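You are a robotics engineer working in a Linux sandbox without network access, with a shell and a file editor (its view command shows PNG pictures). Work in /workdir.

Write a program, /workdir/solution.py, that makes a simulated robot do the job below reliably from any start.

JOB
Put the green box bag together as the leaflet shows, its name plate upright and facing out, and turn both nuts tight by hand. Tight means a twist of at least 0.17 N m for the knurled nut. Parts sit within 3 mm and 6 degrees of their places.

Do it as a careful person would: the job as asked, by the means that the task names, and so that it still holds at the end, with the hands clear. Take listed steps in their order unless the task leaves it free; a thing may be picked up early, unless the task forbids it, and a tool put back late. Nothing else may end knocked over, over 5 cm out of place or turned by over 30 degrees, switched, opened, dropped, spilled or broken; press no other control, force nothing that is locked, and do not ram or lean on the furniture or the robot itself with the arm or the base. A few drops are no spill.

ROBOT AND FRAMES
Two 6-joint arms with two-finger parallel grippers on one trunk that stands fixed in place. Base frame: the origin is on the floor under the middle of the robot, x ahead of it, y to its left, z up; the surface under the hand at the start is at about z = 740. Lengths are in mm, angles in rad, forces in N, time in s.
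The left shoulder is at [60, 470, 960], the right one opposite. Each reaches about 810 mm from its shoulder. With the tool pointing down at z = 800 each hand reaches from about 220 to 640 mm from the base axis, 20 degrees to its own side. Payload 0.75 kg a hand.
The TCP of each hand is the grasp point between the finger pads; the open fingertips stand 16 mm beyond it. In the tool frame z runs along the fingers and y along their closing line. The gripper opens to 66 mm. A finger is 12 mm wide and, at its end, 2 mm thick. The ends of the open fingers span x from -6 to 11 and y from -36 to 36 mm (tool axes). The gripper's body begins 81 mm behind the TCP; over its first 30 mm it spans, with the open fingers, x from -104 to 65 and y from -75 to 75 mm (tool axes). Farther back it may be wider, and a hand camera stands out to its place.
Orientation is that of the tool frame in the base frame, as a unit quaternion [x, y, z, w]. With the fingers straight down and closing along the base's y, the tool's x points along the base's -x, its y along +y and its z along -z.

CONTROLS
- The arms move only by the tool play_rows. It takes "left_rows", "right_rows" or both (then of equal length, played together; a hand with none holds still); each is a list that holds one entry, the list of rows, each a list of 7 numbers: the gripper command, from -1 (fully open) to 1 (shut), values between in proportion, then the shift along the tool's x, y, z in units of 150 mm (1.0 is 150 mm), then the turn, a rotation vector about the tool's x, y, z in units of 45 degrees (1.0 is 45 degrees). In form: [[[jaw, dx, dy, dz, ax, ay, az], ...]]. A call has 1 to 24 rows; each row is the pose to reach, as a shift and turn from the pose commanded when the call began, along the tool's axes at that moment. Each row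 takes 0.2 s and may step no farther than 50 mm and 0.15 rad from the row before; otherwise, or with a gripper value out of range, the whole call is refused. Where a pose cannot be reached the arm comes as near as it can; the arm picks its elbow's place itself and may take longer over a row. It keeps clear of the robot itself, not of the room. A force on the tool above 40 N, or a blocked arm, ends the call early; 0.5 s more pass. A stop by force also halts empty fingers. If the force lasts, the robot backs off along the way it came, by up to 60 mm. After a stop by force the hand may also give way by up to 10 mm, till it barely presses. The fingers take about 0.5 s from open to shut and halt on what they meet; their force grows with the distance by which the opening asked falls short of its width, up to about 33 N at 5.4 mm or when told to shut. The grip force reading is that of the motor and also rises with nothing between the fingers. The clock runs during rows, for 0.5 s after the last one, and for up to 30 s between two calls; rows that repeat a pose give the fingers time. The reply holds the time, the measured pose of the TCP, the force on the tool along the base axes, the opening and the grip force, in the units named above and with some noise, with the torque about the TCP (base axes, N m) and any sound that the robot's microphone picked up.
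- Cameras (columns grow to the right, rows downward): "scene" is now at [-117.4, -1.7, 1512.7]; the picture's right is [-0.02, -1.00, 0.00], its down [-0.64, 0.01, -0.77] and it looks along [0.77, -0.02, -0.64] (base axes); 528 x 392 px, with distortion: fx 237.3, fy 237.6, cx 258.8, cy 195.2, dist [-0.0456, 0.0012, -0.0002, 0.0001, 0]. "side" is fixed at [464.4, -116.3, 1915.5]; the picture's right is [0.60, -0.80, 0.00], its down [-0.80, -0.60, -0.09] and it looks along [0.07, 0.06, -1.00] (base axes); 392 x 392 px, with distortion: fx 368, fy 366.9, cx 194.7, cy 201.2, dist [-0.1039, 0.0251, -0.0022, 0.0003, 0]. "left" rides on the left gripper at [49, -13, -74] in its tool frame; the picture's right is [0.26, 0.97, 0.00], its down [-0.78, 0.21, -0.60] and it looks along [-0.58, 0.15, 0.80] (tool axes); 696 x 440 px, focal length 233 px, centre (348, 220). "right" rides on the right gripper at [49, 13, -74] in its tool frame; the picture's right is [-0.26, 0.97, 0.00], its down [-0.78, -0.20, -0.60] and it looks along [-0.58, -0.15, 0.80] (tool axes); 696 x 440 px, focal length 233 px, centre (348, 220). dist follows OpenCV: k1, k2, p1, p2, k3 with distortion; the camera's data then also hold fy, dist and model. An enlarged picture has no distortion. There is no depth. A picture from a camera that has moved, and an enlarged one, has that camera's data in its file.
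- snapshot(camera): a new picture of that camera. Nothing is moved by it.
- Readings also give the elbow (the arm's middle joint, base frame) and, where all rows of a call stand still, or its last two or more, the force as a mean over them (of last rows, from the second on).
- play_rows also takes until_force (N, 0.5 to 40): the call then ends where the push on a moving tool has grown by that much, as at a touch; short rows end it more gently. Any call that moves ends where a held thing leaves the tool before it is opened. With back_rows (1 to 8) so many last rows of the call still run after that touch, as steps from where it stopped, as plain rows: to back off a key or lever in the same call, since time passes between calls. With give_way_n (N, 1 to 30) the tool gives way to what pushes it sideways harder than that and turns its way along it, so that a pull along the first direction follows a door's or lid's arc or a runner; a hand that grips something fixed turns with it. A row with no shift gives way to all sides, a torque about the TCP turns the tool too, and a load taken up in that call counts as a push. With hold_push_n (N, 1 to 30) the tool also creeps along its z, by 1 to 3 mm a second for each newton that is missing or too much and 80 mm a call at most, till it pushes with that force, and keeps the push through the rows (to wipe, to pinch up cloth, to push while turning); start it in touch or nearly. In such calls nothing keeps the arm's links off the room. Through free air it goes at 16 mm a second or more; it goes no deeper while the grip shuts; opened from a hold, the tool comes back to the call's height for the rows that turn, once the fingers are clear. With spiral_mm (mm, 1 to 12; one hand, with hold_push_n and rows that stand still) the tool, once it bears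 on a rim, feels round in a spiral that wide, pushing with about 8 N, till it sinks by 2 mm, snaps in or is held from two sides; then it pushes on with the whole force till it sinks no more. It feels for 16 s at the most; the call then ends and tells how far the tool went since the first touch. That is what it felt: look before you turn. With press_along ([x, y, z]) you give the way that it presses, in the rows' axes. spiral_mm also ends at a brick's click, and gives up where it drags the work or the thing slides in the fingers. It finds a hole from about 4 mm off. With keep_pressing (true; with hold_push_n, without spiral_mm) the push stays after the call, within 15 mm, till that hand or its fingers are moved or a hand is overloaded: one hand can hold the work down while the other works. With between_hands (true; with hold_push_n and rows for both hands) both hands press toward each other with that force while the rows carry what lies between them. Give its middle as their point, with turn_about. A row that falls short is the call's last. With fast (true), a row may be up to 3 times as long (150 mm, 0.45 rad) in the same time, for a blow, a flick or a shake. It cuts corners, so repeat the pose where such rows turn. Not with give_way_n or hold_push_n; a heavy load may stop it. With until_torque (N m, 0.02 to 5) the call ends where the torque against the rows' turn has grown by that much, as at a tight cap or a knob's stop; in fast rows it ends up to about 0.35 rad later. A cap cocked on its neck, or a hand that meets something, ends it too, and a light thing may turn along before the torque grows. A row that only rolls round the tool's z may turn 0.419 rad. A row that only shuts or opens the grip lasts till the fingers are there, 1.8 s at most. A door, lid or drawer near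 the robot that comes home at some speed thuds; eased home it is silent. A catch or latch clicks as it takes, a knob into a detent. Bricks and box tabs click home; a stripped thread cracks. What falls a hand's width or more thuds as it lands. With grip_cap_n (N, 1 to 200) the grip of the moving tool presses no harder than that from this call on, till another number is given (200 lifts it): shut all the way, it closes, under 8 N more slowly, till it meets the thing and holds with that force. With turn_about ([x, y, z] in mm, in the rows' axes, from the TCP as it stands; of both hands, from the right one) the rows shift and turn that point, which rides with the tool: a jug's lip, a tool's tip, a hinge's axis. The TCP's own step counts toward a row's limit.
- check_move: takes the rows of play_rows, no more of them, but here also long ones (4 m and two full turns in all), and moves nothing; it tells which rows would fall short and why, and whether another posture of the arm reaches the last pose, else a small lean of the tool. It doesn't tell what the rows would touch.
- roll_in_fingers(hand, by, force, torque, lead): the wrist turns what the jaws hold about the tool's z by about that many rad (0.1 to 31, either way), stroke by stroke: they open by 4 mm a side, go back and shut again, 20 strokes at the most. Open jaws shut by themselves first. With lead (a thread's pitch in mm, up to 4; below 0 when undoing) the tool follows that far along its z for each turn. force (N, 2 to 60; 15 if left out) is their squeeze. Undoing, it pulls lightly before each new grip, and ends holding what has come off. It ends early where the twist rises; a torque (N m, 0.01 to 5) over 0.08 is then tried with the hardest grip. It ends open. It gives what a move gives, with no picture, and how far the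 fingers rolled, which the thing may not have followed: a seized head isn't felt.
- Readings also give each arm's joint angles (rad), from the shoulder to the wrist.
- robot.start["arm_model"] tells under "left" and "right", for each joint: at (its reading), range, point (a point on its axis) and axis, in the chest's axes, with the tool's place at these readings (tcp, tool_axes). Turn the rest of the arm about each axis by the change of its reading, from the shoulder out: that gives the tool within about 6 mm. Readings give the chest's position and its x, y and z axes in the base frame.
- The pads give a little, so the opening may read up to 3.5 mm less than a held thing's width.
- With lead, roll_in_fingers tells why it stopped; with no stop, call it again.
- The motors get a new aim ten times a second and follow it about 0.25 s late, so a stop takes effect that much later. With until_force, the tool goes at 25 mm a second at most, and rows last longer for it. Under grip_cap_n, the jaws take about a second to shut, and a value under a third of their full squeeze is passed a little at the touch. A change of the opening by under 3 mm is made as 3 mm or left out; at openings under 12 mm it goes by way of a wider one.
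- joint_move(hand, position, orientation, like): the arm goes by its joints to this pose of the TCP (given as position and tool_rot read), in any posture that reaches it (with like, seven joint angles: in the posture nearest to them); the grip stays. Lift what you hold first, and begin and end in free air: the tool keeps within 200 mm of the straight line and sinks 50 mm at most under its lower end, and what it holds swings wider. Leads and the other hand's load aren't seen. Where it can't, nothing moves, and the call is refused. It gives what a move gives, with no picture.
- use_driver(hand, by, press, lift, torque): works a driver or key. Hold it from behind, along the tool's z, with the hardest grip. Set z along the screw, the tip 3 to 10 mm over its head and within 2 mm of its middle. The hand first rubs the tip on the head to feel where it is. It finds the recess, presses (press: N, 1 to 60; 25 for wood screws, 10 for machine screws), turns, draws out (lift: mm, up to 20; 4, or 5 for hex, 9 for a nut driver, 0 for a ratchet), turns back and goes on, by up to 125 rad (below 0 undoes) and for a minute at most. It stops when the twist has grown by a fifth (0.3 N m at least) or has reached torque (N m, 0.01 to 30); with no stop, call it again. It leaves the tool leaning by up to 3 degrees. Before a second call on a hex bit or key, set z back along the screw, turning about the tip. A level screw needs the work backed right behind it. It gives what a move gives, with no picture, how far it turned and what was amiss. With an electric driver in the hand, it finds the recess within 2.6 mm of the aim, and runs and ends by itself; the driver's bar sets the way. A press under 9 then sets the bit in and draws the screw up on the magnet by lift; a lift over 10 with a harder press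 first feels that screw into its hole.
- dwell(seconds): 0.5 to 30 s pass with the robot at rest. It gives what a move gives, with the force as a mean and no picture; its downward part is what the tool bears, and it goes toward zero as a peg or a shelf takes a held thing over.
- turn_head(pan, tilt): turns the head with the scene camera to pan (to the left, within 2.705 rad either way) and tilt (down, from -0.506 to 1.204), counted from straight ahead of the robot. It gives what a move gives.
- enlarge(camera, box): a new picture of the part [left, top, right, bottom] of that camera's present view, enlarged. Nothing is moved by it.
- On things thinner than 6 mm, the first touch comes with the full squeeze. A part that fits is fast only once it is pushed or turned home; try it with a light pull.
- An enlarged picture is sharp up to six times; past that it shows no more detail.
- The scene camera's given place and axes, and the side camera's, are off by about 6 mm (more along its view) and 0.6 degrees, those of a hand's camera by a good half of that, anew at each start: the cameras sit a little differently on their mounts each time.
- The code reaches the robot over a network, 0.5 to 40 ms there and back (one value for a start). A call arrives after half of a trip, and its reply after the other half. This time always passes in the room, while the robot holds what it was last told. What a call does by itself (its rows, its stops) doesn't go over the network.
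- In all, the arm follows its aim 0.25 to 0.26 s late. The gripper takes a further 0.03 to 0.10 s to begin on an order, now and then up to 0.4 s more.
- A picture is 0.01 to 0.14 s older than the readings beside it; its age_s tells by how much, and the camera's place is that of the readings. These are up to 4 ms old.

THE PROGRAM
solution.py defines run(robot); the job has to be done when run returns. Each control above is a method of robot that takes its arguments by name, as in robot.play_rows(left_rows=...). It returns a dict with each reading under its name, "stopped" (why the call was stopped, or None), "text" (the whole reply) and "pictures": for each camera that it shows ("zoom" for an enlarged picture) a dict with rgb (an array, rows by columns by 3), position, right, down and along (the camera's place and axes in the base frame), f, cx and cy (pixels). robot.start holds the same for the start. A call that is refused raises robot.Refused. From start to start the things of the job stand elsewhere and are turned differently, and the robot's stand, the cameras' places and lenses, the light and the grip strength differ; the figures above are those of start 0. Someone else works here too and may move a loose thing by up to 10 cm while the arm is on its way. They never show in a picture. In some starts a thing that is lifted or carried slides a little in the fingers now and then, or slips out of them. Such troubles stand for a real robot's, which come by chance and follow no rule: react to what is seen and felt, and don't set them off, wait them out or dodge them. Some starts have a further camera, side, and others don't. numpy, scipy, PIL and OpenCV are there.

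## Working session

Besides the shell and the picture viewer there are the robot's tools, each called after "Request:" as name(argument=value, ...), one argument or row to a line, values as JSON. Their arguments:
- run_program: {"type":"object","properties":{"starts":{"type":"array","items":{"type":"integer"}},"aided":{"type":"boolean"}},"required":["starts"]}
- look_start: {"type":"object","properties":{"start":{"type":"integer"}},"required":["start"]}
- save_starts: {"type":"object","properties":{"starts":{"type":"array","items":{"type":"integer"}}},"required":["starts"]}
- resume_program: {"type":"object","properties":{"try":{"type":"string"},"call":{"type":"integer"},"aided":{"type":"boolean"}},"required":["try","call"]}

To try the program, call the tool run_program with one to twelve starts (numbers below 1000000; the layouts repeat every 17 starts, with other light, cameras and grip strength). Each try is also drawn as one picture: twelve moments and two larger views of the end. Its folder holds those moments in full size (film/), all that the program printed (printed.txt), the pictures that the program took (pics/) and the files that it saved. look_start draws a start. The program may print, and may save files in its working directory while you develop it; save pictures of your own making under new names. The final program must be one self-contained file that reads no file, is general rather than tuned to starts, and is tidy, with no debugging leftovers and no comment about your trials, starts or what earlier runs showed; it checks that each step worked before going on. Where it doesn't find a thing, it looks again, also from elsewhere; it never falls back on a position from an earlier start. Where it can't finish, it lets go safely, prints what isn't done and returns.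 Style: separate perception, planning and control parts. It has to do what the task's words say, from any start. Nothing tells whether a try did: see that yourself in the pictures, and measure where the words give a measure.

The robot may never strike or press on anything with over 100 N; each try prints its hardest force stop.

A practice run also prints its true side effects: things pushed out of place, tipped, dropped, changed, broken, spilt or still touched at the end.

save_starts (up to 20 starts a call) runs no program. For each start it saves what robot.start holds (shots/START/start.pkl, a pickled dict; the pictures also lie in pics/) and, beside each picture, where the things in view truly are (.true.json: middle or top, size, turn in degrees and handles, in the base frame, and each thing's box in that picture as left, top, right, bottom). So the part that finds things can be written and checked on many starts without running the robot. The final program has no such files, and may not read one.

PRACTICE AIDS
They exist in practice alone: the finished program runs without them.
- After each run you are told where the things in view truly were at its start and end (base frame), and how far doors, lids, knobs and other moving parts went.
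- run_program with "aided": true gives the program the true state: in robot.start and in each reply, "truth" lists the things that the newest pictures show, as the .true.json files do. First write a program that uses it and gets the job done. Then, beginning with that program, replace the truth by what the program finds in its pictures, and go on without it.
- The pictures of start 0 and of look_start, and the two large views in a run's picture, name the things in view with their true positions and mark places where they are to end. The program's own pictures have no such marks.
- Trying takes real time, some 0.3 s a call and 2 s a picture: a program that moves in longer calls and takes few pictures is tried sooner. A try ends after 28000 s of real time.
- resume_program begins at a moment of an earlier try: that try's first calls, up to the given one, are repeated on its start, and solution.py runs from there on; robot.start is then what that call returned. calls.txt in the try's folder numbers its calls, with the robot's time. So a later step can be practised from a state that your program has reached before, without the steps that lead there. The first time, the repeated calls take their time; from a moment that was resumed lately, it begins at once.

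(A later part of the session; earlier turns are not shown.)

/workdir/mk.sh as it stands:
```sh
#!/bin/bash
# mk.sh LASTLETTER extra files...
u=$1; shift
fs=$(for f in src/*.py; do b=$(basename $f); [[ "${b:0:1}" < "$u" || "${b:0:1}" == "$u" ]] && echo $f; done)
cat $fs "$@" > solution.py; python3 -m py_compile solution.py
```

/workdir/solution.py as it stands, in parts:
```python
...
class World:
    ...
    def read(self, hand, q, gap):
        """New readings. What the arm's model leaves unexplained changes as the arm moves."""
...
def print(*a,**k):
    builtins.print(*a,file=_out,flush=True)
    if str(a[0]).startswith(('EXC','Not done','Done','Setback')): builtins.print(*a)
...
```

View /workdir/runs/041_start209/film.png

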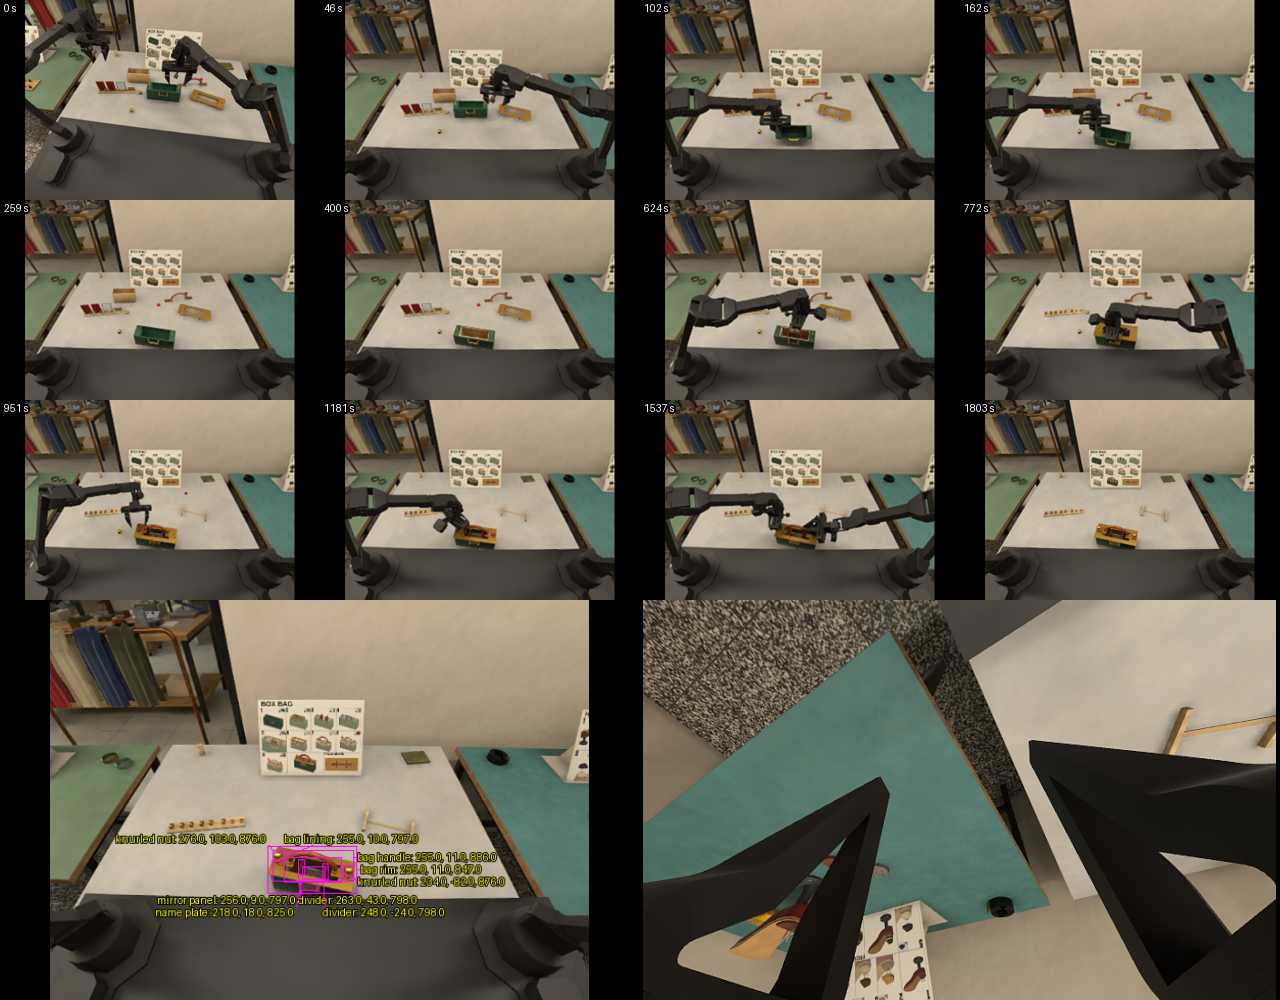

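```bash
cd /workdir && ./mk.sh m && awk 'length>120{print FILENAME": "FNR}' solution.py; python3 -m pyflakes solution.py 2>/dev/null | head; python3 - <<'EOF'
import ast,re,collections
src=open('/workdir/solution.py').read()
t=ast.parse(src)
names=set()
for n in ast.walk(t):
    if isinstance(n,(ast.FunctionDef,ast.ClassDef)): names.add(n.name)
for n in t.body:
    if isinstance(n,ast.Assign):
        for x in ast.walk(n):
            if isinstance(x,ast.Name) and isinstance(x.ctx,ast.Store): names.add(x.id)
    if isinstance(n,(ast.Import,ast.ImportFrom)):
        for a in n.names: names.add((a.asname or a.name).split('.')[0])
w=collections.Counter(re.findall(r'\w+',src))
print([n for n in names if w[n]<2], len(src.splitlines()))
EOF
head -30 solution.py; cp solution.py old/solution_final_b.py; rm -rf old/src_051; cp -r src old/src_051
```

```text
['__len__', '__lt__'] 3160
"""Puts the green box bag together as its leaflet shows, and turns both nuts tight.

Models      the shapes of the parts, how they are held and where they sit; the arms and fingers
Perception  finds things by colour, measures them by their edges, and learns the arms' and cameras' errors
Planning    chooses hand, grip and way, by other places on the table where a part has to change hands or be righted
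Control     moves the arms in spite of sag and friction, puts parts in by sight, turns the nuts by feel
The job     takes the steps in order, checks each, and tries anew after a setback
"""

from contextlib import contextmanager
from copy import copy
from functools import lru_cache
from itertools import islice

import cv2
import numpy as np
from scipy.spatial import ConvexHull
from scipy.spatial.transform import Rotation


class Setback(Exception):
    """A look, a plan or a move didn't work out."""


# =============================================================================
# Geometry: poses are 4 x 4 matrices, lengths in mm, angles in rad
# =============================================================================

DEG = np.pi / 180
X, Y, UP = np.eye(3)
```

Request:
run_program(
  starts=[300,301,302,303,304,305,306,307,308,309,310,311],
)

```text
start 300: the program ran to its end; ended at 1856 s after 1020 calls; force stops 0; side effects: none; picture: runs/051_start300/film.png
truly, at the start (base frame, mm): bag lining middle [684.0, 226.0, 788.0], turned -148.0 degrees; divider middle [513.0, 377.0, 791.0], turned -82.0 degrees; divider middle [522.0, 309.0, 791.0], turned -82.0 degrees; mirror panel middle [531.0, 238.0, 790.0], turned -82.0 degrees; name plate middle [540.0, 171.0, 762.0], turned -82.0 degrees; bag rim middle [540.0, -338.0, 757.0], turned -96.0 degrees; bag handle middle [710.0, -345.0, 776.0], turned -108.0 degrees; leather washer middle [655.0, -116.0, 744.0], turned 101.0 degrees; leather washer middle [288.0, -291.0, 744.0], turned -151.0 degrees; knurled nut middle [332.0, 84.0, 751.0], turned 61.0 degrees; knurled nut middle [324.0, 281.0, 751.0], turned 122.0 degrees; box bag middle [516.0, -50.0, 807.0], turned -90.0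 degrees; panel holder middle [526.0, 276.0, 752.0], turned -82.0 degrees; rim rest middle [540.0, -338.0, 747.0], turned -96.0 degrees
truly, at the end (base frame, mm): bag lining middle [263.0, 4.0, 797.0], turned 85.0 degrees; divider middle [266.0, 39.0, 798.0], turned -5.0 degrees; divider middle [260.0, -30.0, 798.0], turned -5.0 degrees; mirror panel middle [263.0, 3.0, 797.0], turned -94.0 degrees; name plate middle [225.0, 8.0, 825.0], turned -95.0 degrees; bag rim middle [263.0, 5.0, 847.0], turned 86.0 degrees; bag handle middle [263.0, 5.0, 886.0], turned -95.0 degrees; leather washer middle [271.0, 99.0, 860.0], turned 97.0 degrees; leather washer middle [256.0, -90.0, 860.0], turned -72.0 degrees; knurled nut middle [255.0, -90.0, 876.0], turned 66.0 degrees; knurled nut middle [271.0, 100.0, 875.0], turned 109.0 degrees
Setback: the plate isn't held the way that was planned
Done: the bag is put together, and both nuts are tight

start 301: the program ran to its end; ended at 1735 s after 963 calls; force stops 0; side effects: none; picture: runs/051_start301/film.png
truly, at the start (base frame, mm): bag lining middle [593.0, 220.0, 788.0], turned 95.0 degrees; divider middle [442.0, 419.0, 791.0], turned -75.0 degrees; divider middle [459.0, 353.0, 791.0], turned -75.0 degrees; mirror panel middle [478.0, 283.0, 790.0], turned -75.0 degrees; name plate middle [495.0, 218.0, 762.0], turned -75.0 degrees; bag rim middle [459.0, -259.0, 757.0], turned -72.0 degrees; bag handle middle [641.0, -137.0, 776.0], turned -86.0 degrees; leather washer middle [294.0, -25.0, 744.0], turned -69.0 degrees; leather washer middle [621.0, 94.0, 744.0], turned -77.0 degrees; knurled nut middle [376.0, 138.0, 751.0], turned -100.0 degrees; knurled nut middle [374.0,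 199.0, 751.0], turned -119.0 degrees; box bag middle [466.0, 50.0, 807.0], turned -90.0 degrees; panel holder middle [468.0, 320.0, 752.0], turned -75.0 degrees; rim rest middle [459.0, -259.0, 747.0], turned -72.0 degrees
truly, at the end (base frame, mm): bag lining middle [259.0, 5.0, 797.0], turned -92.0 degrees; divider middle [261.0, 39.0, 798.0], turned -2.0 degrees; divider middle [258.0, -30.0, 798.0], turned -2.0 degrees; mirror panel middle [259.0, 5.0, 797.0], turned -93.0 degrees; name plate middle [221.0, 7.0, 825.0], turned -92.0 degrees; bag rim middle [260.0, 6.0, 847.0], turned -92.0 degrees; bag handle middle [259.0, 5.0, 886.0], turned -92.0 degrees; leather washer middle [262.0, 100.0, 860.0], turned -113.0 degrees; leather washer middle [256.0, -89.0, 860.0], turned -61.0 degrees; knurled nut middle [256.0, -89.0, 876.0], turned 164.0 degrees; knurled nut middle [263.0, 100.0, 876.0], turned -62.0 degrees
Setback: the left hand doesn't see the washer 1
Done: the bag is put together, and both nuts are tight

start 302: the program ran to its end; ended at 1667 s after 912 calls; force stops 0; side effects: none; picture: runs/051_start302/film.png
truly, at the start (base frame, mm): bag lining middle [309.0, 310.0, 788.0], turned -3.0 degrees; divider middle [575.0, 312.0, 791.0], turned -70.0 degrees; divider middle [599.0, 248.0, 791.0], turned -70.0 degrees; mirror panel middle [624.0, 181.0, 790.0], turned -70.0 degrees; name plate middle [648.0, 117.0, 762.0], turned -70.0 degrees; bag rim middle [552.0, -357.0, 757.0], turned -87.0 degrees; bag handle middle [651.0, -321.0, 776.0], turned -87.0 degrees; leather washer middle [444.0, -82.0, 744.0], turned -18.0 degrees; leather washer middle [434.0, -185.0, 744.0], turned -55.0 degrees; knurled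 nut middle [453.0, 103.0, 751.0], turned -84.0 degrees; knurled nut middle [233.0, 137.0, 751.0], turned 117.0 degrees; box bag middle [516.0, -50.0, 807.0], turned -90.0 degrees; rim rest middle [552.0, -357.0, 747.0], turned -87.0 degrees; peg board middle [500.0, 1035.0, 747.0], turned -90.0 degrees
truly, at the end (base frame, mm): bag lining middle [259.0, 4.0, 797.0], turned -97.0 degrees; divider middle [263.0, 37.0, 798.0], turned -7.0 degrees; divider middle [255.0, -30.0, 798.0], turned -7.0 degrees; mirror panel middle [259.0, 3.0, 797.0], turned -97.0 degrees; name plate middle [222.0, 8.0, 825.0], turned -97.0 degrees; bag rim middle [260.0, 5.0, 847.0], turned 83.0 degrees; bag handle middle [260.0, 4.0, 887.0], turned 83.0 degrees; leather washer middle [271.0, 98.0, 860.0], turned -48.0 degrees; leather washer middle [248.0, -90.0, 860.0], turned 125.0 degrees; knurled nut middle [248.0, -90.0, 876.0], turned -16.0 degrees; knurled nut middle [271.0, 98.0, 876.0], turned 157.0 degrees
Done: the bag is put together, and both nuts are tight

start 303: the program ran to its end; ended at 1603 s after 913 calls; force stops 0; side effects: none; picture: runs/051_start303/film.png
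truly, at the start (base frame, mm): bag lining middle [671.0, 135.0, 788.0], turned -54.0 degrees; divider middle [620.0, 475.0, 791.0], turned -101.0 degrees; divider middle [607.0, 408.0, 791.0], turned -101.0 degrees; mirror panel middle [593.0, 337.0, 790.0], turned -101.0 degrees; name plate middle [580.0, 271.0, 762.0], turned -101.0 degrees; bag rim middle [665.0, -121.0, 757.0], turned -71.0 degrees; bag handle middle [493.0, -237.0, 776.0], turned 59.0 degrees; leather washer middle [427.0, -32.0, 744.0], turned 15.0 degrees; leather washer middle [327.0, -136.0, 744.0], turned -129.0 degrees; knurled nut middle [365.0, 130.0, 751.0], turned 74.0 degrees; knurled nut middle [434.0, 414.0, 751.0], turned -30.0 degrees; box bag middle [516.0, 50.0, 807.0], turned -90.0 degrees; rim rest middle [665.0, -121.0, 747.0], turned -71.0 degrees
truly, at the end (base frame, mm): bag lining middle [273.0, 17.0, 797.0], turned -86.0 degrees; divider middle [270.0, 51.0, 798.0], turned 4.0 degrees; divider middle [275.0, -17.0, 798.0], turned 4.0 degrees; mirror panel middle [272.0, 17.0, 797.0], turned -87.0 degrees; name plate middle [236.0, 14.0, 826.0], turned -86.0 degrees; bag rim middle [273.0, 17.0, 847.0], turned -86.0 degrees; bag handle middle [273.0, 16.0, 886.0], turned 93.0 degrees; leather washer middle [279.0, -78.0, 860.0], turned -153.0 degrees; leather washer middle [268.0, 112.0, 860.0], turned -124.0 degrees; knurled nut middle [279.0, -78.0, 876.0], turned -128.0 degrees; knurled nut middle [268.0, 112.0, 876.0], turned 22.0 degrees
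Done: the bag is put together, and both nuts are tight

start 304: the program ran to its end; ended at 1742 s after 1035 calls; force stops 0; side effects: none; picture: runs/051_start304/film.png
truly, at the start (base frame, mm): bag lining middle [662.0, 196.0, 788.0], turned -114.0 degrees; divider middle [522.0, 273.0, 791.0], turned -89.0 degrees; divider middle [523.0, 205.0, 791.0], turned -89.0 degrees; mirror panel middle [524.0, 133.0, 790.0], turned -89.0 degrees; name plate middle [525.0, 65.0, 762.0], turned -89.0 degrees; bag rim middle [527.0, -430.0, 757.0], turned -101.0 degrees; bag handle middle [719.0, -292.0, 776.0], turned 95.0 degrees; leather washer middle [415.0, -333.0, 744.0], turned 83.0 degrees; leather washer middle [622.0, -272.0, 744.0], turned 6.0 degrees; knurled nut middle [384.0, 9.0, 751.0], turned -146.0 degrees; knurled nut middle [447.0, 30.0, 751.0], turned 64.0 degrees; box bag middle [516.0, -150.0, 807.0], turned -90.0 degrees; peg board middle [500.0, 935.0, 747.0], turned -90.0 degrees
truly, at the end (base frame, mm): bag lining middle [264.0, 2.0, 797.0], turned 87.0 degrees; divider middle [266.0, 36.0, 798.0], turned -2.0 degrees; divider middle [262.0, -32.0, 798.0], turned -3.0 degrees; mirror panel middle [264.0, 2.0, 797.0], turned -93.0 degrees; name plate middle [226.0, 4.0, 825.0], turned -93.0 degrees; bag rim middle [264.0, 3.0, 847.0], turned -93.0 degrees; bag handle middle [263.0, 2.0, 886.0], turned -93.0 degrees; leather washer middle [259.0, -93.0, 860.0], turned -98.0 degrees; leather washer middle [268.0, 97.0, 860.0], turned 1.0 degrees; knurled nut middle [259.0, -92.0, 876.0], turned -47.0 degrees; knurled nut middle [268.0, 98.0, 876.0], turned -141.0 degrees
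Done: the bag is put together, and both nuts are tight

start 305: the program ran to its end; ended at 1889 s after 893 calls; force stops 0; side effects: none; picture: runs/051_start305/film.png
truly, at the start (base frame, mm): bag lining middle [606.0, 202.0, 788.0], turned 175.0 degrees; divider middle [414.0, 399.0, 791.0], turned -75.0 degrees; divider middle [432.0, 334.0, 791.0], turned -75.0 degrees; mirror panel middle [451.0, 264.0, 790.0], turned -75.0 degrees; name plate middle [469.0, 199.0, 762.0], turned -75.0 degrees; bag rim middle [489.0, -264.0, 757.0], turned -97.0 degrees; bag handle middle [631.0, -225.0, 776.0], turned -76.0 degrees; leather washer middle [583.0, 71.0, 744.0], turned -107.0 degrees; leather washer middle [231.0, -323.0, 744.0], turned 149.0 degrees; knurled nut middle [224.0, 231.0, 751.0], turned -66.0 degrees; knurled nut middle [333.0, 264.0, 751.0], turned -82.0 degrees; box bag middle [466.0, 0.0, 807.0], turned -90.0 degrees; panel holder middle [441.0, 301.0, 752.0], turned -75.0 degrees; rim rest middle [489.0, -264.0, 747.0], turned -97.0 degrees
truly, at the end (base frame, mm): bag lining middle [272.0, 16.0, 797.0], turned -88.0 degrees; divider middle [272.0, 50.0, 798.0], turned 3.0 degrees; divider middle [274.0, -18.0, 798.0], turned 2.0 degrees; mirror panel middle [273.0, 16.0, 797.0], turned -88.0 degrees; name plate middle [234.0, 16.0, 826.0], turned -88.0 degrees; bag rim middle [272.0, 17.0, 848.0], turned -88.0 degrees; bag handle middle [272.0, 17.0, 887.0], turned 92.0 degrees; leather washer middle [270.0, 111.0, 861.0], turned -164.0 degrees; leather washer middle [163.0, -283.0, 744.0], turned 149.0 degrees; knurled nut middle [224.0, 231.0, 751.0], turned -66.0 degrees; knurled nut middle [333.0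, 264.0, 751.0], turned -82.0 degrees
Setback: the washer 2 isn't where it was
Setback: the washer 2 isn't found
Setback: the washer 2 isn't found
Setback: the washer 2 isn't found
Setback: the washer 2 isn't found
Setback: the washer 2 isn't found
Setback: the washer 2 isn't found
Not done: fit the washer 2, fit the nut 1, fit the nut 2, tighten the nut 1, tighten the nut 2

start 306: the program ran to its end; ended at 1697 s after 918 calls; force stops 0; side effects: none; picture: runs/051_start306/film.png
truly, at the start (base frame, mm): bag lining middle [601.0, 64.0, 788.0], turned 71.0 degrees; divider middle [478.0, 379.0, 791.0], turned -86.0 degrees; divider middle [483.0, 311.0, 791.0], turned -86.0 degrees; mirror panel middle [489.0, 239.0, 790.0], turned -86.0 degrees; name plate middle [494.0, 171.0, 762.0], turned -86.0 degrees; bag rim middle [503.0, -300.0, 757.0], turned -75.0 degrees; bag handle middle [678.0, -349.0, 776.0], turned 79.0 degrees; leather washer middle [564.0, -83.0, 744.0], turned -166.0 degrees; leather washer middle [387.0, -253.0, 744.0], turned 99.0 degrees; knurled nut middle [414.0, 168.0, 751.0], turned 87.0 degrees; knurled nut middle [387.0, 238.0, 751.0], turned 168.0 degrees; box bag middle [466.0, -50.0, 807.0], turned -90.0 degrees; panel holder middle [486.0, 277.0, 752.0], turned -86.0 degrees
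truly, at the end (base frame, mm): bag lining middle [256.0, 15.0, 797.0], turned -89.0 degrees; divider middle [255.0, 50.0, 798.0], turned 1.0 degrees; divider middle [257.0, -19.0, 798.0], turned 1.0 degrees; mirror panel middle [256.0, 16.0, 797.0], turned -89.0 degrees; name plate middle [217.0, 14.0, 825.0], turned -89.0 degrees; bag rim middle [255.0, 16.0, 847.0], turned -89.0 degrees; bag handle middle [256.0, 15.0, 887.0], turned -89.0 degrees; leather washer middle [255.0, 110.0, 860.0], turned 158.0 degrees; leather washer middle [257.0, -80.0, 860.0], turned -79.0 degrees; knurled nut middle [257.0, -80.0, 876.0], turned 75.0 degrees; knurled nut middle [254.0, 110.0, 876.0], turned -146.0 degrees
Setback: the left hand doesn't see the lining
Done: the bag is put together, and both nuts are tight

start 307: the program ran to its end; ended at 1964 s after 1063 calls; force stops 0; side effects: none; picture: runs/051_start307/film.png
truly, at the start (base frame, mm): bag lining middle [583.0, 115.0, 788.0], turned -83.0 degrees; divider middle [475.0, 372.0, 791.0], turned -100.0 degrees; divider middle [462.0, 305.0, 791.0], turned -100.0 degrees; mirror panel middle [449.0, 234.0, 790.0], turned -100.0 degrees; name plate middle [437.0, 167.0, 762.0], turned -100.0 degrees; bag rim middle [448.0, -338.0, 757.0], turned -90.0 degrees; bag handle middle [596.0, -384.0, 776.0], turned -54.0 degrees; leather washer middle [280.0, -220.0, 744.0], turned -94.0 degrees; leather washer middle [655.0, -175.0, 744.0], turned -83.0 degrees; knurled nut middle [329.0, 106.0, 751.0], turned -43.0 degrees; knurled nut middle [254.0, 134.0, 751.0], turned 4.0 degrees; box bag middle [466.0, -50.0, 807.0], turned -90.0 degrees; rim rest middle [448.0, -338.0, 747.0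], turned -90.0 degrees; panel holder middle [456.0, 272.0, 752.0], turned -100.0 degrees
truly, at the end (base frame, mm): bag lining middle [249.0, 0.0, 797.0], turned -93.0 degrees; divider middle [251.0, 34.0, 798.0], turned -3.0 degrees; divider middle [247.0, -35.0, 798.0], turned -3.0 degrees; mirror panel middle [249.0, -1.0, 797.0], turned -93.0 degrees; name plate middle [211.0, 1.0, 825.0], turned -93.0 degrees; bag rim middle [250.0, 0.0, 847.0], turned -93.0 degrees; bag handle middle [249.0, -1.0, 887.0], turned -93.0 degrees; leather washer middle [244.0, -95.0, 860.0], turned 54.0 degrees; leather washer middle [254.0, 94.0, 860.0], turned -117.0 degrees; knurled nut middle [255.0, 95.0, 876.0], turned -19.0 degrees; knurled nut middle [244.0, -95.0, 876.0], turned -66.0 degrees
Setback: the right hand doesn't see the nut 2
Setback: the left arm was stopped: stopped in row 13 (left hand): the held thing left the tool; the commanded pose is now the measured one
Setback: the plate and the bag are not both in sight
Done: the bag is put together, and both nuts are tight

start 308: the program ran to its end; ended at 1633 s after 915 calls; force stops 0; side effects: none; picture: runs/051_start308/film.png
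truly, at the start (base frame, mm): bag lining middle [588.0, 159.0, 788.0], turned 85.0 degrees; divider middle [457.0, 359.0, 791.0], turned -93.0 degrees; divider middle [454.0, 291.0, 791.0], turned -93.0 degrees; mirror panel middle [451.0, 219.0, 790.0], turned -93.0 degrees; name plate middle [448.0, 151.0, 762.0], turned -93.0 degrees; bag rim middle [414.0, -318.0, 757.0], turned -67.0 degrees; bag handle middle [654.0, -138.0, 776.0], turned 94.0 degrees; leather washer middle [533.0, -350.0, 744.0], turned -54.0 degrees; leather washer middle [620.0, -328.0, 744.0], turned 160.0 degrees; knurled nut middle [383.0, -4.0, 751.0], turned -18.0 degrees; knurled nut middle [343.0, 98.0, 751.0], turned -4.0 degrees; box bag middle [466.0, -50.0, 807.0], turned -90.0 degrees; rim rest middle [414.0, -318.0, 747.0], turned -67.0 degrees; panel holder middle [453.0, 257.0, 752.0], turned -93.0 degrees
truly, at the end (base frame, mm): bag lining middle [257.0, -5.0, 797.0], turned 86.0 degrees; divider middle [260.0, 30.0, 798.0], turned -4.0 degrees; divider middle [254.0, -39.0, 798.0], turned -4.0 degrees; mirror panel middle [257.0, -4.0, 797.0], turned -95.0 degrees; name plate middle [220.0, -2.0, 825.0], turned -94.0 degrees; bag rim middle [257.0, -4.0, 847.0], turned -94.0 degrees; bag handle middle [257.0, -5.0, 886.0], turned 86.0 degrees; leather washer middle [250.0, -99.0, 860.0], turned 123.0 degrees; leather washer middle [264.0, 90.0, 860.0], turned 158.0 degrees; knurled nut middle [251.0, -99.0, 876.0], turned 124.0 degrees; knurled nut middle [265.0, 91.0, 876.0], turned 35.0 degrees
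Done: the bag is put together, and both nuts are tight

start 309: the program ran to its end; ended at 1530 s after 868 calls; force stops 0; side effects: none; picture: runs/051_start309/film.png
truly, at the start (base frame, mm): bag lining middle [599.0, 172.0, 788.0], turned 144.0 degrees; divider middle [392.0, 278.0, 791.0], turned -83.0 degrees; divider middle [401.0, 211.0, 791.0], turned -83.0 degrees; mirror panel middle [410.0, 140.0, 790.0], turned -83.0 degrees; name plate middle [419.0, 72.0, 762.0], turned -83.0 degrees; bag rim middle [416.0, -352.0, 757.0], turned -104.0 degrees; bag handle middle [563.0, -286.0, 776.0], turned -86.0 degrees; leather washer middle [622.0, -232.0, 744.0], turned 41.0 degrees; leather washer middle [319.0, -195.0, 744.0], turned 73.0 degrees; knurled nut middle [263.0, -13.0, 751.0], turned 49.0 degrees; knurled nut middle [317.0, 200.0, 751.0], turned 123.0 degrees; box bag middle [466.0, -100.0, 807.0], turned -90.0 degrees; panel holder middle [406.0, 177.0, 752.0], turned -83.0 degrees; rim rest middle [416.0, -352.0, 747.0], turned -104.0 degrees
truly, at the end (base frame, mm): bag lining middle [261.0, 10.0, 796.0], turned 87.0 degrees; divider middle [263.0, 44.0, 798.0], turned -3.0 degrees; divider middle [260.0, -24.0, 798.0], turned -3.0 degrees; mirror panel middle [261.0, 10.0, 797.0], turned -93.0 degrees; name plate middle [224.0, 13.0, 825.0], turned -93.0 degrees; bag rim middle [262.0, 12.0, 847.0], turned -93.0 degrees; bag handle middle [261.0, 12.0, 886.0], turned -93.0 degrees; leather washer middle [256.0, -83.0, 860.0], turned 132.0 degrees; leather washer middle [266.0, 106.0, 860.0], turned 129.0 degrees; knurled nut middle [267.0, 106.0, 875.0], turned 26.0 degrees; knurled nut middle [256.0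, -84.0, 876.0], turned -107.0 degrees
Setback: the left hand doesn't see the nut 1
Done: the bag is put together, and both nuts are tight

start 310: the program ran to its end; ended at 1550 s after 862 calls; force stops 0; side effects: none; picture: runs/051_start310/film.png
truly, at the start (base frame, mm): bag lining middle [594.0, 210.0, 788.0], turned 16.0 degrees; divider middle [466.0, 395.0, 791.0], turned -98.0 degrees; divider middle [457.0, 328.0, 791.0], turned -98.0 degrees; mirror panel middle [447.0, 256.0, 790.0], turned -98.0 degrees; name plate middle [437.0, 189.0, 762.0], turned -98.0 degrees; bag rim middle [566.0, -291.0, 757.0], turned -75.0 degrees; bag handle middle [701.0, -202.0, 776.0], turned 84.0 degrees; leather washer middle [565.0, 55.0, 744.0], turned -76.0 degrees; leather washer middle [548.0, -98.0, 744.0], turned 128.0 degrees; knurled nut middle [261.0, 43.0, 751.0], turned 165.0 degrees; knurled nut middle [263.0, 231.0, 751.0], turned 172.0 degrees; box bag middle [466.0, 0.0, 807.0], turned -90.0 degrees; panel holder middle [452.0, 294.0, 752.0], turned -98.0 degrees; rim rest middle [566.0, -291.0, 747.0], turned -75.0 degrees
truly, at the end (base frame, mm): bag lining middle [252.0, 6.0, 797.0], turned 88.0 degrees; divider middle [254.0, 40.0, 798.0], turned -2.0 degrees; divider middle [251.0, -28.0, 798.0], turned -2.0 degrees; mirror panel middle [252.0, 6.0, 797.0], turned -92.0 degrees; name plate middle [215.0, 8.0, 825.0], turned -92.0 degrees; bag rim middle [254.0, 7.0, 847.0], turned 88.0 degrees; bag handle middle [252.0, 7.0, 886.0], turned -92.0 degrees; leather washer middle [256.0, 102.0, 860.0], turned -142.0 degrees; leather washer middle [250.0, -88.0, 860.0], turned -172.0 degrees; knurled nut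 middle [256.0, 102.0, 875.0], turned 140.0 degrees; knurled nut middle [250.0, -88.0, 876.0], turned 113.0 degrees
Done: the bag is put together, and both nuts are tight

start 311: the program ran to its end; ended at 1468 s after 829 calls; force stops 0; side effects: none; picture: runs/051_start311/film.png
truly, at the start (base frame, mm): bag lining middle [608.0, 251.0, 788.0], turned 93.0 degrees; divider middle [469.0, 488.0, 791.0], turned -82.0 degrees; divider middle [478.0, 421.0, 791.0], turned -82.0 degrees; mirror panel middle [488.0, 350.0, 790.0], turned -82.0 degrees; name plate middle [497.0, 282.0, 762.0], turned -82.0 degrees; bag rim middle [485.0, -254.0, 757.0], turned -107.0 degrees; bag handle middle [618.0, -158.0, 776.0], turned -79.0 degrees; leather washer middle [685.0, -225.0, 744.0], turned -77.0 degrees; leather washer middle [557.0, -4.0, 744.0], turned -163.0 degrees; knurled nut middle [481.0, 215.0, 751.0], turned 162.0 degrees; knurled nut middle [328.0, 241.0, 751.0], turned -159.0 degrees; box bag middle [466.0, 50.0, 807.0], turned -90.0 degrees; rim rest middle [485.0, -254.0, 747.0], turned -107.0 degrees; panel holder middle [483.0, 387.0, 752.0], turned -82.0 degrees
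truly, at the end (base frame, mm): bag lining middle [233.0, 11.0, 797.0], turned -102.0 degrees; divider middle [240.0, 43.0, 798.0], turned -12.0 degrees; divider middle [226.0, -23.0, 798.0], turned -12.0 degrees; mirror panel middle [233.0, 10.0, 797.0], turned -102.0 degrees; name plate middle [195.0, 19.0, 825.0], turned -102.0 degrees; bag rim middle [233.0, 12.0, 847.0], turned 78.0 degrees; bag handle middle [232.0, 11.0, 886.0], turned 78.0 degrees; leather washer middle [212.0, -82.0, 860.0], turned 54.0 degrees; leather washer middle [252.0, 104.0, 860.0], turned 68.0 degrees; knurled nut middle [212.0, -82.0, 876.0], turned -84.0 degrees; knurled nut middle [252.0, 104.0, 876.0], turned 57.0 degrees
Setback: the lining can't be lined up with its place
Done: the bag is put together, and both nuts are tight
```

```bash
cd /workdir; ls runs/051_start305/pics | wc -l; ls runs/051_start305/pics | tail -100 | tr '\n' ' '; cat mont.py; cat src/g_search.py
```

```text
616
803_right.json 803_right.png 805_right.json 805_right.png 811_zoom.json 811_zoom.png 812_zoom.json 812_zoom.png 813_zoom.json 813_zoom.png 815_left.json 815_left.png 817_left.json 817_left.png 819_left.json 819_left.png 824_right.json 824_right.png 826_right.json 826_right.png 828_right.json 828_right.png 832_zoom.json 832_zoom.png 834_zoom.json 834_zoom.png 840_zoom.json 840_zoom.png 844_zoom.json 844_zoom.png 847_zoom.json 847_zoom.png 853_zoom.json 853_zoom.png 859_zoom.json 859_zoom.png 863_zoom.json 863_zoom.png 864_zoom.json 864_zoom.png 867_left.json 867_left.png 869_left.json 869_left.png 871_left.json 871_left.png 876_right.json 876_right.png 878_right.json 878_right.png 880_right.json 880_right.png 886_zoom.json 886_zoom.png 887_zoom.json 887_zoom.png 888_zoom.json 888_zoom.png 890_left.json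 890_left.png 892_left.json 892_left.png 894_left.json 894_left.png 899_right.json 899_right.png 901_right.json 901_right.png 903_right.json 903_right.png 907_zoom.json 907_zoom.png 910_zoom.json 910_zoom.png 915_zoom.json 915_zoom.png 919_zoom.json 919_zoom.png 922_zoom.json 922_zoom.png 928_zoom.json 928_zoom.png 934_zoom.json 934_zoom.png 938_zoom.json 938_zoom.png 939_zoom.json 939_zoom.png 941_left.json 941_left.png 943_left.json 943_left.png 946_left.json 946_left.png 951_right.json 951_right.png 953_right.json 953_right.png 955_right.json 955_right.png import sys
from PIL import Image, ImageDraw
def mont(files,out,cols=2,rot=None,scale=1):
    ims=[Image.open(f).convert('RGB') for f in files]
    ims=[i.rotate(180) if (rot if rot is not None else i.size==(696,440)) else i for i in ims]
    ims=[i.resize((int(i.width*scale),int(i.height*scale)),Image.LANCZOS) for i in ims]
    w=max(i.width for i in ims);h=max(i.height for i in ims)
    M=Image.new('RGB',(w*cols,h*((len(ims)+cols-1)//cols)))
    for k,i in enumerate(ims):
        ImageDraw.Draw(i).text((3,3),files[k].split('/')[-1],fill=(0,255,255))
        M.paste(i,(k%cols*w,k//cols*h))
    M.save(out)
if __name__=='__main__':
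    import glob
    d=sys.argv[1];cols=int(sys.argv[2]);sc=float(sys.argv[3])
    d=glob.glob(f'runs/{d}*')[0]
    mont([glob.glob(f'{d}/pics/{int(n):03d}_*.png')[0] for n in sys.argv[4:]],'pics/m.png',cols,scale=sc)


# =============================================================================
# Perception: finding things on the table by colour and outline
# =============================================================================

MAYBE = 0.3
# Hue (degrees, as against the table's colour), its range, and the least strength of colour.
HUES = {"green": (152, 25, 0.2), "red": (-3, 20, 0.45), "brass": (72, 10, 0.3), "tan": (56, 9, 0.17),
        "amber": (47, 13, 0.42)}


def template(bodies, count=110):
    """Points just inside and a little outside the outer edges of some (shape, pose) bodies, with their materials."""
    columns = []
    for shape, place in bodies:
        inside, outside = (shape.at + way * unit(shape.n1 + shape.n2) for way in (-2.0, 5.0))
        hull = ConvexHull(shape.points).equations
        exposed = (outside @ hull[:, :3].T + hull[:, 3]).max(1) > 2
        telling = shape.trusted & (shape.outer < 0) & (shape.inner != MATERIAL["steel"])
        weights = shape.length * telling * (0.1 + exposed)
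        columns.append((apply(place, inside), apply(place, outside), shape.inner, weights))
    inside, outside, materials, lengths = map(np.concatenate, zip(*columns))
    sums = np.cumsum(lengths / np.sqrt(np.bincount(materials, lengths)[materials] + 1e-9))
    pick = np.searchsorted(sums, (np.arange(count) + 0.5) / count * sums[-1])
    return inside[pick], outside[pick], materials[pick]


def likenesses(tones, table_tones):
    """For each material, how much a picture's tones look like it, going by tones that are mostly the table's."""
    tones = tones - np.median(table_tones[table_tones[:, 2] >= np.percentile(table_tones[:, 2], 40)], 0)
    hue, strength, dark = np.arctan2(tones[..., 1], tones[..., 0]), norm(tones[..., :2]), tones[..., 2] < -0.75
    maps = {name: np.exp(-0.5 * (wrapped(hue - middle * DEG) / (reach * DEG)) ** 4)
            * np.clip(2 * strength / least - 1.3, 0, 1) for name, (middle, reach, least) in HUES.items()}
    maps["brass"] = np.maximum(maps["brass"], (tones[..., 2] > -0.1) & (strength > 0.25) & (abs(hue - 1.6) < 0.45))
    maps["steel"] = np.clip((-tones[..., :2] @ (0.88, 0.47) - 0.018) / 0.035, 0, 1) * (tones[..., 1] < 0.04)
    maps["table"] = np.exp(-(strength / 0.075) ** 4) * ~dark * (1 - maps["steel"])
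    maps["black"] = dark & (strength < 0.17)
    return {MATERIAL[name]: values.astype(np.float32) for name, values in maps.items()}


class Sorted:
    """A picture sorted into materials. What is dark or taken up by a known body may hide anything."""

    def __init__(self, picture, eye, known):
        self.picture, self.eye = picture, eye
        table = picture.pixels(eye, box(*np.linspace(*WORK_AREA, 60).T, (TABLE,)))[None]
        maps = likenesses(tone(picture.smooth), tone(picture.colours(table))[picture.holds(table)])
        unknown = self._taken_up(known) | (maps[MATERIAL["black"]] > 0)
        self.maps = {material: np.where(unknown, np.float32(MAYBE), values) for material, values in maps.items()}

    def _taken_up(self, bodies):
        mask = np.zeros(self.picture.size[::-1], np.uint8)
        for shape, place in bodies:
            for corners in shape.corners:
                corners = apply(place, corners)
                if apply(inverse(self.eye), corners)[:, 2].min() > 20:
                    cv2.fillConvexPoly(mask, cv2.convexHull(self.picture.pixels(self.eye, corners).astype(np.int32)), 1)
        return cv2.dilate(mask, np.ones((5, 5), np.uint8)) > 0

    def likeness(self, material, points):
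        """How likely the material is at a table (two axes) of points; below zero where they are out of view."""
        pixels = self.picture.pixels(self.eye, points).astype(np.float32)
        values = cv2.remap(self.maps[material], pixels, None, cv2.INTER_LINEAR, borderMode=cv2.BORDER_REPLICATE)
        return np.where(self.picture.holds(pixels, 0), values, np.float32(-1))


class Overview:
    """Some pictures of the table, in which to try a thing at every place and turn."""

    CELL, BORDER = 3.0, 50

    def __init__(self, pictures, world, known):
        self.views = [Sorted(picture, world.place(picture.camera), world.bodies(known)) for picture in pictures]
        low, high = WORK_AREA[0] - self.BORDER * self.CELL, WORK_AREA[1] + self.BORDER * self.CELL
        self.grid = np.stack(np.meshgrid(*map(np.arange, low, high, [self.CELL] * 2), indexing="ij"), -1)
        self.levels = {}

    def _likeness(self, material, points):
        values = np.max([view.likeness(material, points) for view in self.views], 0)
        return np.where(values < 0, np.float32(MAYBE), values)

    def _level(self, material, z):
        if (material, z) not in self.levels:
            points = np.dstack([self.grid, np.full(self.grid.shape[:2], TABLE + z)])
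            self.levels[material, z] = self._likeness(material, points)
        return self.levels[material, z]

    def score(self, bodies):
        """How much of some bodies shows at their place; well under MAYBE means that they aren't there."""
        points, _, materials = template(bodies)
        return sum(self._likeness(m, points[None, materials == m]).sum() for m in set(materials)) / len(points)

    def matches(self, bodies, turns, most=3):
        """The best (score, pose) for a group of bodies that stands on the table, at one of the turns."""
        inside, outside, materials = template(bodies)
        rows, columns = np.array(self.grid.shape[:2]) - 2 * self.BORDER
        scores = np.zeros((len(turns), rows, columns), np.float32)
        for points, weight in ((outside, -0.5), (inside, 1.0)):
            levels = [self._level(m, 3 * round(z / 3)) for m, z in zip(materials, points[:, 2])]
            for score, yaw in zip(scores, turns):
                cells = np.round((points @ rot_z(yaw).T)[:, :2] / self.CELL).astype(int) + self.BORDER
                total = sum(level[i:i + rows, j:j + columns] for level, (i, j) in zip(levels, cells))
                score += weight / len(points) * total
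        found = []
        for _ in range(most):
            k, i, j = np.unravel_index(scores.argmax(), scores.shape)
            at = self.grid[i + self.BORDER, j + self.BORDER]
            found.append((scores[k, i, j], pose((*at, TABLE), rot_z(turns[k]))))
            scores[:, max(i - 6, 0):i + 7, max(j - 6, 0):j + 7] = 0
        return [(score, place) for score, place in found if score > 0.25]


def guesses(overview, name, load):
    """Poses that the colours suggest for a thing that stands upright and carries a load of parts, best first."""
    kind = kind_of(name)
    loads = [(kind_of(part).shape, offset) for part, offset in load.items()
             if name != "bag" or part in ("rim", "handle")]
    turns = [0.0] if kind.is_round else np.arange(0, 360 / len(kind.alike), 4) * DEG
    return [place for _, place in overview.matches([(kind.shape, np.eye(4))] + loads, turns)]


# =============================================================================
# Perception: finding a part that may lie anyhow
# =============================================================================

class Evidence:
    """Where a picture shows each material and the known things don't account for it (up to 1), and where they do
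    account for what it shows (down to -1)."""

    STEP = 2

    def __init__(self, picture, world):
        self.picture, self.eye = picture, world.place(picture.camera)
        grid = np.dstack(np.meshgrid(*(np.arange(0, n, self.STEP) for n in picture.size)))
        self.rays = np.dstack([(grid - picture.centre) / picture.f, np.ones(grid.shape[:2])]) @ self.eye[:3, :3].T
        origin = self.eye[:3, 3]
        bodies = [body for body in world.in_the_way(picture.camera, None) if body[0] is not SHADE]
        depth, expected = (a.reshape(grid.shape[:2]) for a in cast(bodies, origin, self.rays.reshape(-1, 3))[:2])
        to_table = (TABLE - origin[2]) / np.minimum(self.rays[..., 2], -1e-3)
        spots = (origin + self.rays * to_table[..., None])[..., :2]
        bare = np.isinf(depth) & ((spots > WORK_AREA[0] - 20) & (spots < WORK_AREA[1])).all(-1)
        self.depth = np.minimum(depth, to_table).astype(np.float32)
        self.scale = picture.f / self.STEP / np.median(to_table)
        tones = tone(picture.colours(grid))
        maps = likenesses(tones, tones[bare] if bare.sum() > 300 else tones.reshape(-1, 3))
        looks = maps | {MATERIAL["steel"]: 1.0}
        known = np.max([self._spread(expected == m, 2.5) * looks[m] for m in np.unique(expected)], 0)
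        maps[MATERIAL["glass"]] = np.maximum(known, 0.3 * (tones[..., 2] > np.median(tones[..., 2]) - 0.75))
        maps[MATERIAL["steel"]] = np.maximum(0.7 * known, maps[MATERIAL["steel"]])
        sharp = np.array([(maps.get(m, known) - known) * (bare | np.isfinite(depth)) for m in MATERIAL.values()])
        sharp = np.array([np.minimum(values, cv2.medianBlur(values, 3)) for values in sharp.astype(np.float32)])
        self.maps = {reach: np.array([self._soften(values, reach) for values in sharp]) for reach in (3.0, 1.2, 0.0)}

    def _spread(self, values, reach):
        size = 2 * round(reach * self.scale) + 1
        return cv2.dilate(values.astype(np.float32), cv2.getStructuringElement(cv2.MORPH_ELLIPSE, (size, size)))

    def _soften(self, values, reach):
        return cv2.GaussianBlur(self._spread(values, reach), (0, 0), max(reach * self.scale, 0.6))

    def score(self, places, skin, reach):
        """How well some poses of a skin cover what is unaccounted for; about 1 if all of it is in plain view."""
        points, normals, materials = skin
        seen = (inverse(self.eye) @ places).astype(np.float32)
        turns = seen[:, :3, :3].transpose(0, 2, 1)
        at = points.astype(np.float32) @ turns + seen[:, None, :3, 3]
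        facing = -np.einsum("npk,npk->np", normals.astype(np.float32) @ turns, at) / norm(at)
        depth, (rows, columns) = np.maximum(at[..., 2], 1), self.depth.shape
        u, v = ((at[..., k] / depth * self.picture.f + self.picture.centre[k]) / self.STEP + 0.5 for k in (0, 1))
        inside = (u > 0) & (u < columns) & (v > 0) & (v < rows) & (depth > 20)
        cell = np.where(inside, v.astype(int) * columns + u.astype(int), 0)
        values = self.maps[reach].reshape(len(MATERIAL), -1)[materials, cell]
        return 4 * np.mean(values * np.maximum(facing, 0) * (inside & (depth < self.depth.ravel()[cell] + 6)), 1)


@lru_cache(None)
def skin_of(kind):
    points, normals, materials = kind.shape.skin(260 if kind is KINDS["mirror"] else 160)
    if kind is KINDS["mirror"]:
        materials = np.where((np.abs(points - kind.shape.middle)[:, ::2] < GLASS).all(1), MATERIAL["glass"], materials)
    return points, normals, materials


def on_table(shape, places, height=0.0):
    """The poses raised or lowered until the shape's lowest point is at a height over the table."""
    places = places.copy()
    places[..., 2, 3] = TABLE + height - (places[..., 2, :3] @ shape.hull.T).min(-1)
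    return places


def height_of(shape, places):
    return places[..., 2, 3] - on_table(shape, places)[..., 2, 3]


class PoseSearch:
    """Tries a part in all poses against the evidence of some pictures, not far from where it was last known."""

    def __init__(self, name, views, near):
        self.kind, self.views, self.near = kind_of(name), views, near
        self.shape, self.skin, self.rng = self.kind.shape, skin_of(self.kind), np.random.default_rng(0)

    def middles(self, places):
        return places[..., :3, :3] @ self.shape.middle + places[..., :3, 3]

    def score(self, places, reach=0.0):
        flat = places.reshape(-1, 4, 4)
        total = np.concatenate([sum(view.score(part, self.skin, reach) for view in self.views)
                                for part in np.array_split(flat, len(flat) // 2000 + 1)])
        far = np.maximum(norm((self.middles(flat) - self.near)[:, :2]) - 150, 0)
        return (total - far / 2000 - np.minimum(height_of(self.shape, flat), 30) / 200).reshape(places.shape[:-2])

    def _seeds(self, view, count):
        """Poses that put some point of the part on a telling pixel; most of them rest on the table."""
        rng, (points, _, materials) = self.rng, self.skin
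        material = np.bincount(materials[materials != MATERIAL["glass"]]).argmax()
        chances = np.maximum(view.maps[0.0][material] - 0.2, 1e-9).ravel().astype(float)
        rays = view.rays.reshape(-1, 3)[rng.choice(len(chances), count, p=chances / chances.sum())]
        tilts = rng.normal(size=(count, 3)) * rng.choice([0, 0, 0.15, 0.4, 2], count)[:, None]
        places = np.array(self.kind.rests)[rng.integers(len(self.kind.rests), size=count)]
        places[:, :3, :3] = (Rotation.from_rotvec(np.outer(rng.uniform(0, 2 * np.pi, count), UP))
                             * Rotation.from_rotvec(tilts)).as_matrix() @ places[:, :3, :3]
        places = on_table(self.shape, places, rng.uniform(0, 125, count) * (rng.random(count) < 0.25))
        offsets = np.einsum("nij,nj->ni", places[:, :3, :3], rng.choice(points[materials == material], count))
        ways = (places[:, 2, 3] + offsets[:, 2] - view.eye[2, 3]) / np.minimum(rays[:, 2], -1e-3)
        places[:, :3, 3] = view.eye[:3, 3] + rays * ways[:, None] - offsets
        return places

    def _distinct(self, places, most, reach, apart, marks=None):
        """The best of the poses that differ by more than some mm at some marks (if none: at the part's ends)."""
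        places = places[np.argsort(-self.score(places, reach))[:1500]]
        if marks is None:
            axis = np.outer((0, 1), self.shape.high * UP)
            marks = axis if self.kind.is_round else box(*zip(self.shape.low, self.shape.high))
        outline = np.array([(places @ alike)[:, :3] @ np.c_[marks, np.ones(len(marks))].T for alike in self.kind.alike])
        left, picked = np.ones(len(places), bool), []
        while left.any() and len(picked) < most:
            picked.append(left.argmax())
            left &= np.linalg.norm(outline - outline[0, picked[-1]], axis=2).max(2).min(0) > apart
        return places[picked]

    def climb(self, places, reach, size, rounds, level=False):
        """Improves each pose by random steps of about a size (mm) that shrink; level: only along the table."""
        ways = np.r_[1, 1, 1 - level, np.r_[1 - level, 1 - level, 1] / np.clip(self.shape.high[0], 8, 45)]
        for size in size * np.geomspace(1, 0.4, rounds):
            steps = self.rng.normal(size=(len(places), 36, 6)) * size * ways
            steps *= self.rng.random(steps.shape) < 0.6
            steps[:, 0] = 0
            trials = np.repeat(places[:, None], 36, 1)
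            turns = Rotation.from_rotvec(steps[..., 3:].reshape(-1, 3)).as_matrix().reshape(-1, 36, 3, 3)
            trials[..., :3, :3] = turns @ trials[..., :3, :3]
            trials[..., :3, 3] += self.middles(places)[:, None] + steps[..., :3] - self.middles(trials)
            trials = on_table(self.shape, trials, np.maximum(height_of(self.shape, trials), 0))
            places = trials[np.arange(len(places)), self.score(trials, reach).argmax(1)]
        return places

    def best(self, most, by_middle=False):
        """The poses that fit best, however the part may be supported; by_middle: each at a spot of its own."""
        size = min(norm(self.shape.high - self.shape.low) / 14, 8)
        spots = self.shape.middle[None] if by_middle else None
        places = np.vstack([self._seeds(view, 16000 // len(self.views)) for view in self.views])
        for count, reach, step, rounds in ((50, 3.0, 1, 7), (20, 1.2, 0.5, 9), (10, 0.0, 0.25, 12)):
            places = self._distinct(places, count, reach, (1 + step) * size, spots)
            places = self.climb(places, reach, step * size, rounds)
        return self._distinct(places, most, 0.0, 50 if by_middle else 1.5 * size, spots)

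    def _at_rest(self, rest, middle):
        """Poses in one of the ways to rest on the table. Colours tell where a round part is, but hardly its turn."""
        yaws = np.arange(0, 360, 360 if self.kind.is_round and is_upright(rest) else 24) * DEG
        places = np.array([pose((0, 0, TABLE), rot_z(yaw)) @ rest for yaw in yaws])
        places[:, :2, 3] += (middle - self.middles(places))[:, :2]
        if self.kind.is_round:
            return places
        places = self.climb(self.climb(places, 3.0, 8, 8, True), 1.2, 2, 6, True)
        return self._distinct(self.climb(places, 0.0, 1, 6, True), 2, 0.0, 12)

    def guesses(self):
        """Poses for the edges to choose from, each with how far it may be off and how much it is favoured."""
        kind, free = self.kind, list(self.best(3))
        resting = [place for rest in kind.rests for place in self._at_rest(rest, self.middles(free[0]))]
        found = [(place @ flip, spread(2, 2, 4, 4), 0.0) for place in free + resting * (not kind.is_round)
                 for flip in kind.flips[:1 if kind.is_flat else 2]]
        found += [(place, spread(2, 0.2, 0.1, 0.1) if is_upright(place) else spread(2, 0.5, 4, 8), 0.05)
                  for place in resting * kind.is_round]
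        return [guess for guess in found if self.score(guess[0]) > 0.55 * self.score(free[0])]


# =============================================================================
# Perception: which way up a part is
# =============================================================================

def surface(picture, world, name, points):
    """The log brightness at a table (two axes) of points on a part, and which of them are in plain view."""
    eye, points = world.place(picture.camera), apply(world.place(name), points)
    pixels = picture.pixels(eye, points)
    hidden = cast(world.in_the_way(picture.camera, name), eye[:3, 3], points.reshape(-1, 3) - eye[:3, 3])[0] < 1
    return tone(picture.colours(pixels))[..., 2], picture.holds(pixels) & ~hidden.reshape(points.shape[:2])


def hole_shows(picture, world, nut):
    """Up to 1 if a nut is dark where its hole should show, down to -1 if it isn't."""
    facing = -unit(world.relative(nut, picture.camera)[:3, 3])[2]
    tones, clear = surface(picture, world, nut, np.array([circle(0, 0, 0, radius) for radius in (2, 3.7, 5.5, 7)]))
    if facing < 0.25 or clear.mean() < 0.6:
        return 0.0
    return facing * np.clip((np.median(tones[2:]) - np.median(tones[:2], 1).min()) / 0.45 - 1, -1, 1)


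class Face:
    """The face of a flat part that is turned to a camera, as a table of log brightness: rows z, columns x. flips
    tells the two ways that the part may truly lie if this is its front: as in the table, or upside down."""

    def __init__(self, picture, world, name, xs, zs):
        kind = kind_of(name)
        view = world.relative(name, picture.camera)[:3, 3] - kind.shape.middle
        self.is_front = view[1] < 0
        self.flips = kind.flips[:2] if self.is_front else kind.flips[2:]
        points = np.dstack(np.broadcast_arrays(xs, kind.shape.low[1], zs[:, None]))
        self.tones, self.clear = surface(picture, world, name, apply(self.flips[0], points))
        self.detail = picture.f * abs(view[1]) / (view @ view)  # pixels to the mm


def strokes(values):
    return cv2.GaussianBlur(values, (0, 0), 0.8) - cv2.GaussianBlur(values, (0, 0), 3.5, sigmaY=0.8)


def lettering_fit(tones, clear):
    """The best correlation of some tones with the lettering, which may be a little off their middle."""
    model = strokes(np.repeat(LETTERING, 2, 0))
    found, weights = -strokes(np.ascontiguousarray(tones)) * clear, np.ascontiguousarray(clear, np.float32)
    product, power, model_power = (cv2.matchTemplate(a, b, cv2.TM_CCORR) for a, b in (
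        (found, model), (found ** 2, np.ones_like(model)), (weights, model ** 2)))
    return (product / np.sqrt(np.maximum(power * model_power, 1e-9))).max()


def read_lettering(picture, world, name):
    """The flip that the plate's pose needs (None if the picture doesn't tell), and whether that settles it."""
    face = Face(picture, world, name, np.arange(-21.25, 21.5, 0.5), np.arange(22.75, 9, -0.5))
    clear = cv2.erode(face.clear.astype(np.uint8), np.ones((5, 11), np.uint8)) > 0
    if face.detail < 0.7 or clear[8:20].mean() < 0.3:
        return None, False
    fits = np.array([lettering_fit(face.tones[::way, ::way], clear[::way, ::way]) for way in BOTH])
    if fits.max() > 0.6 and np.ptp(fits) > 0.15:
        return face.flips[fits.argmax()], True
    blank = fits.max() < 0.45 and clear.mean() > 0.6 and strokes(face.tones)[clear].std() < 0.022
    return kind_of(name).flips[2] if blank and face.is_front else None, False


def read_flare(picture, world, name):
    """The same for a divider, whose groove flares at the top: there the groove's sides lie farther out."""
    face = Face(picture, world, name, np.arange(-8, 8.1, 0.25), np.arange(89, 0.9, -0.5))
    if face.detail < 1.8 or not face.clear[[0, 20, -21, -1]].all():
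        return None, False
    slopes, flares = np.gradient(face.tones, axis=1), []
    for rows in (slopes, slopes[::-1]):
        end, plain = rows[1:4].mean(0), rows[12:20].mean(0)
        flares.append(sum((np.roll(end, -way * 5) - end)[side] @ plain[side] / (plain[14:51] @ plain[14:51])
                          for way, side in ((-1, slice(14, 28)), (1, slice(37, 51)))))
    return (face.flips[np.argmax(flares)], True) if np.ptp(flares) > 0.25 else (None, False)


READERS = {"plate": read_lettering, "divider 1": read_flare, "divider 2": read_flare}
```

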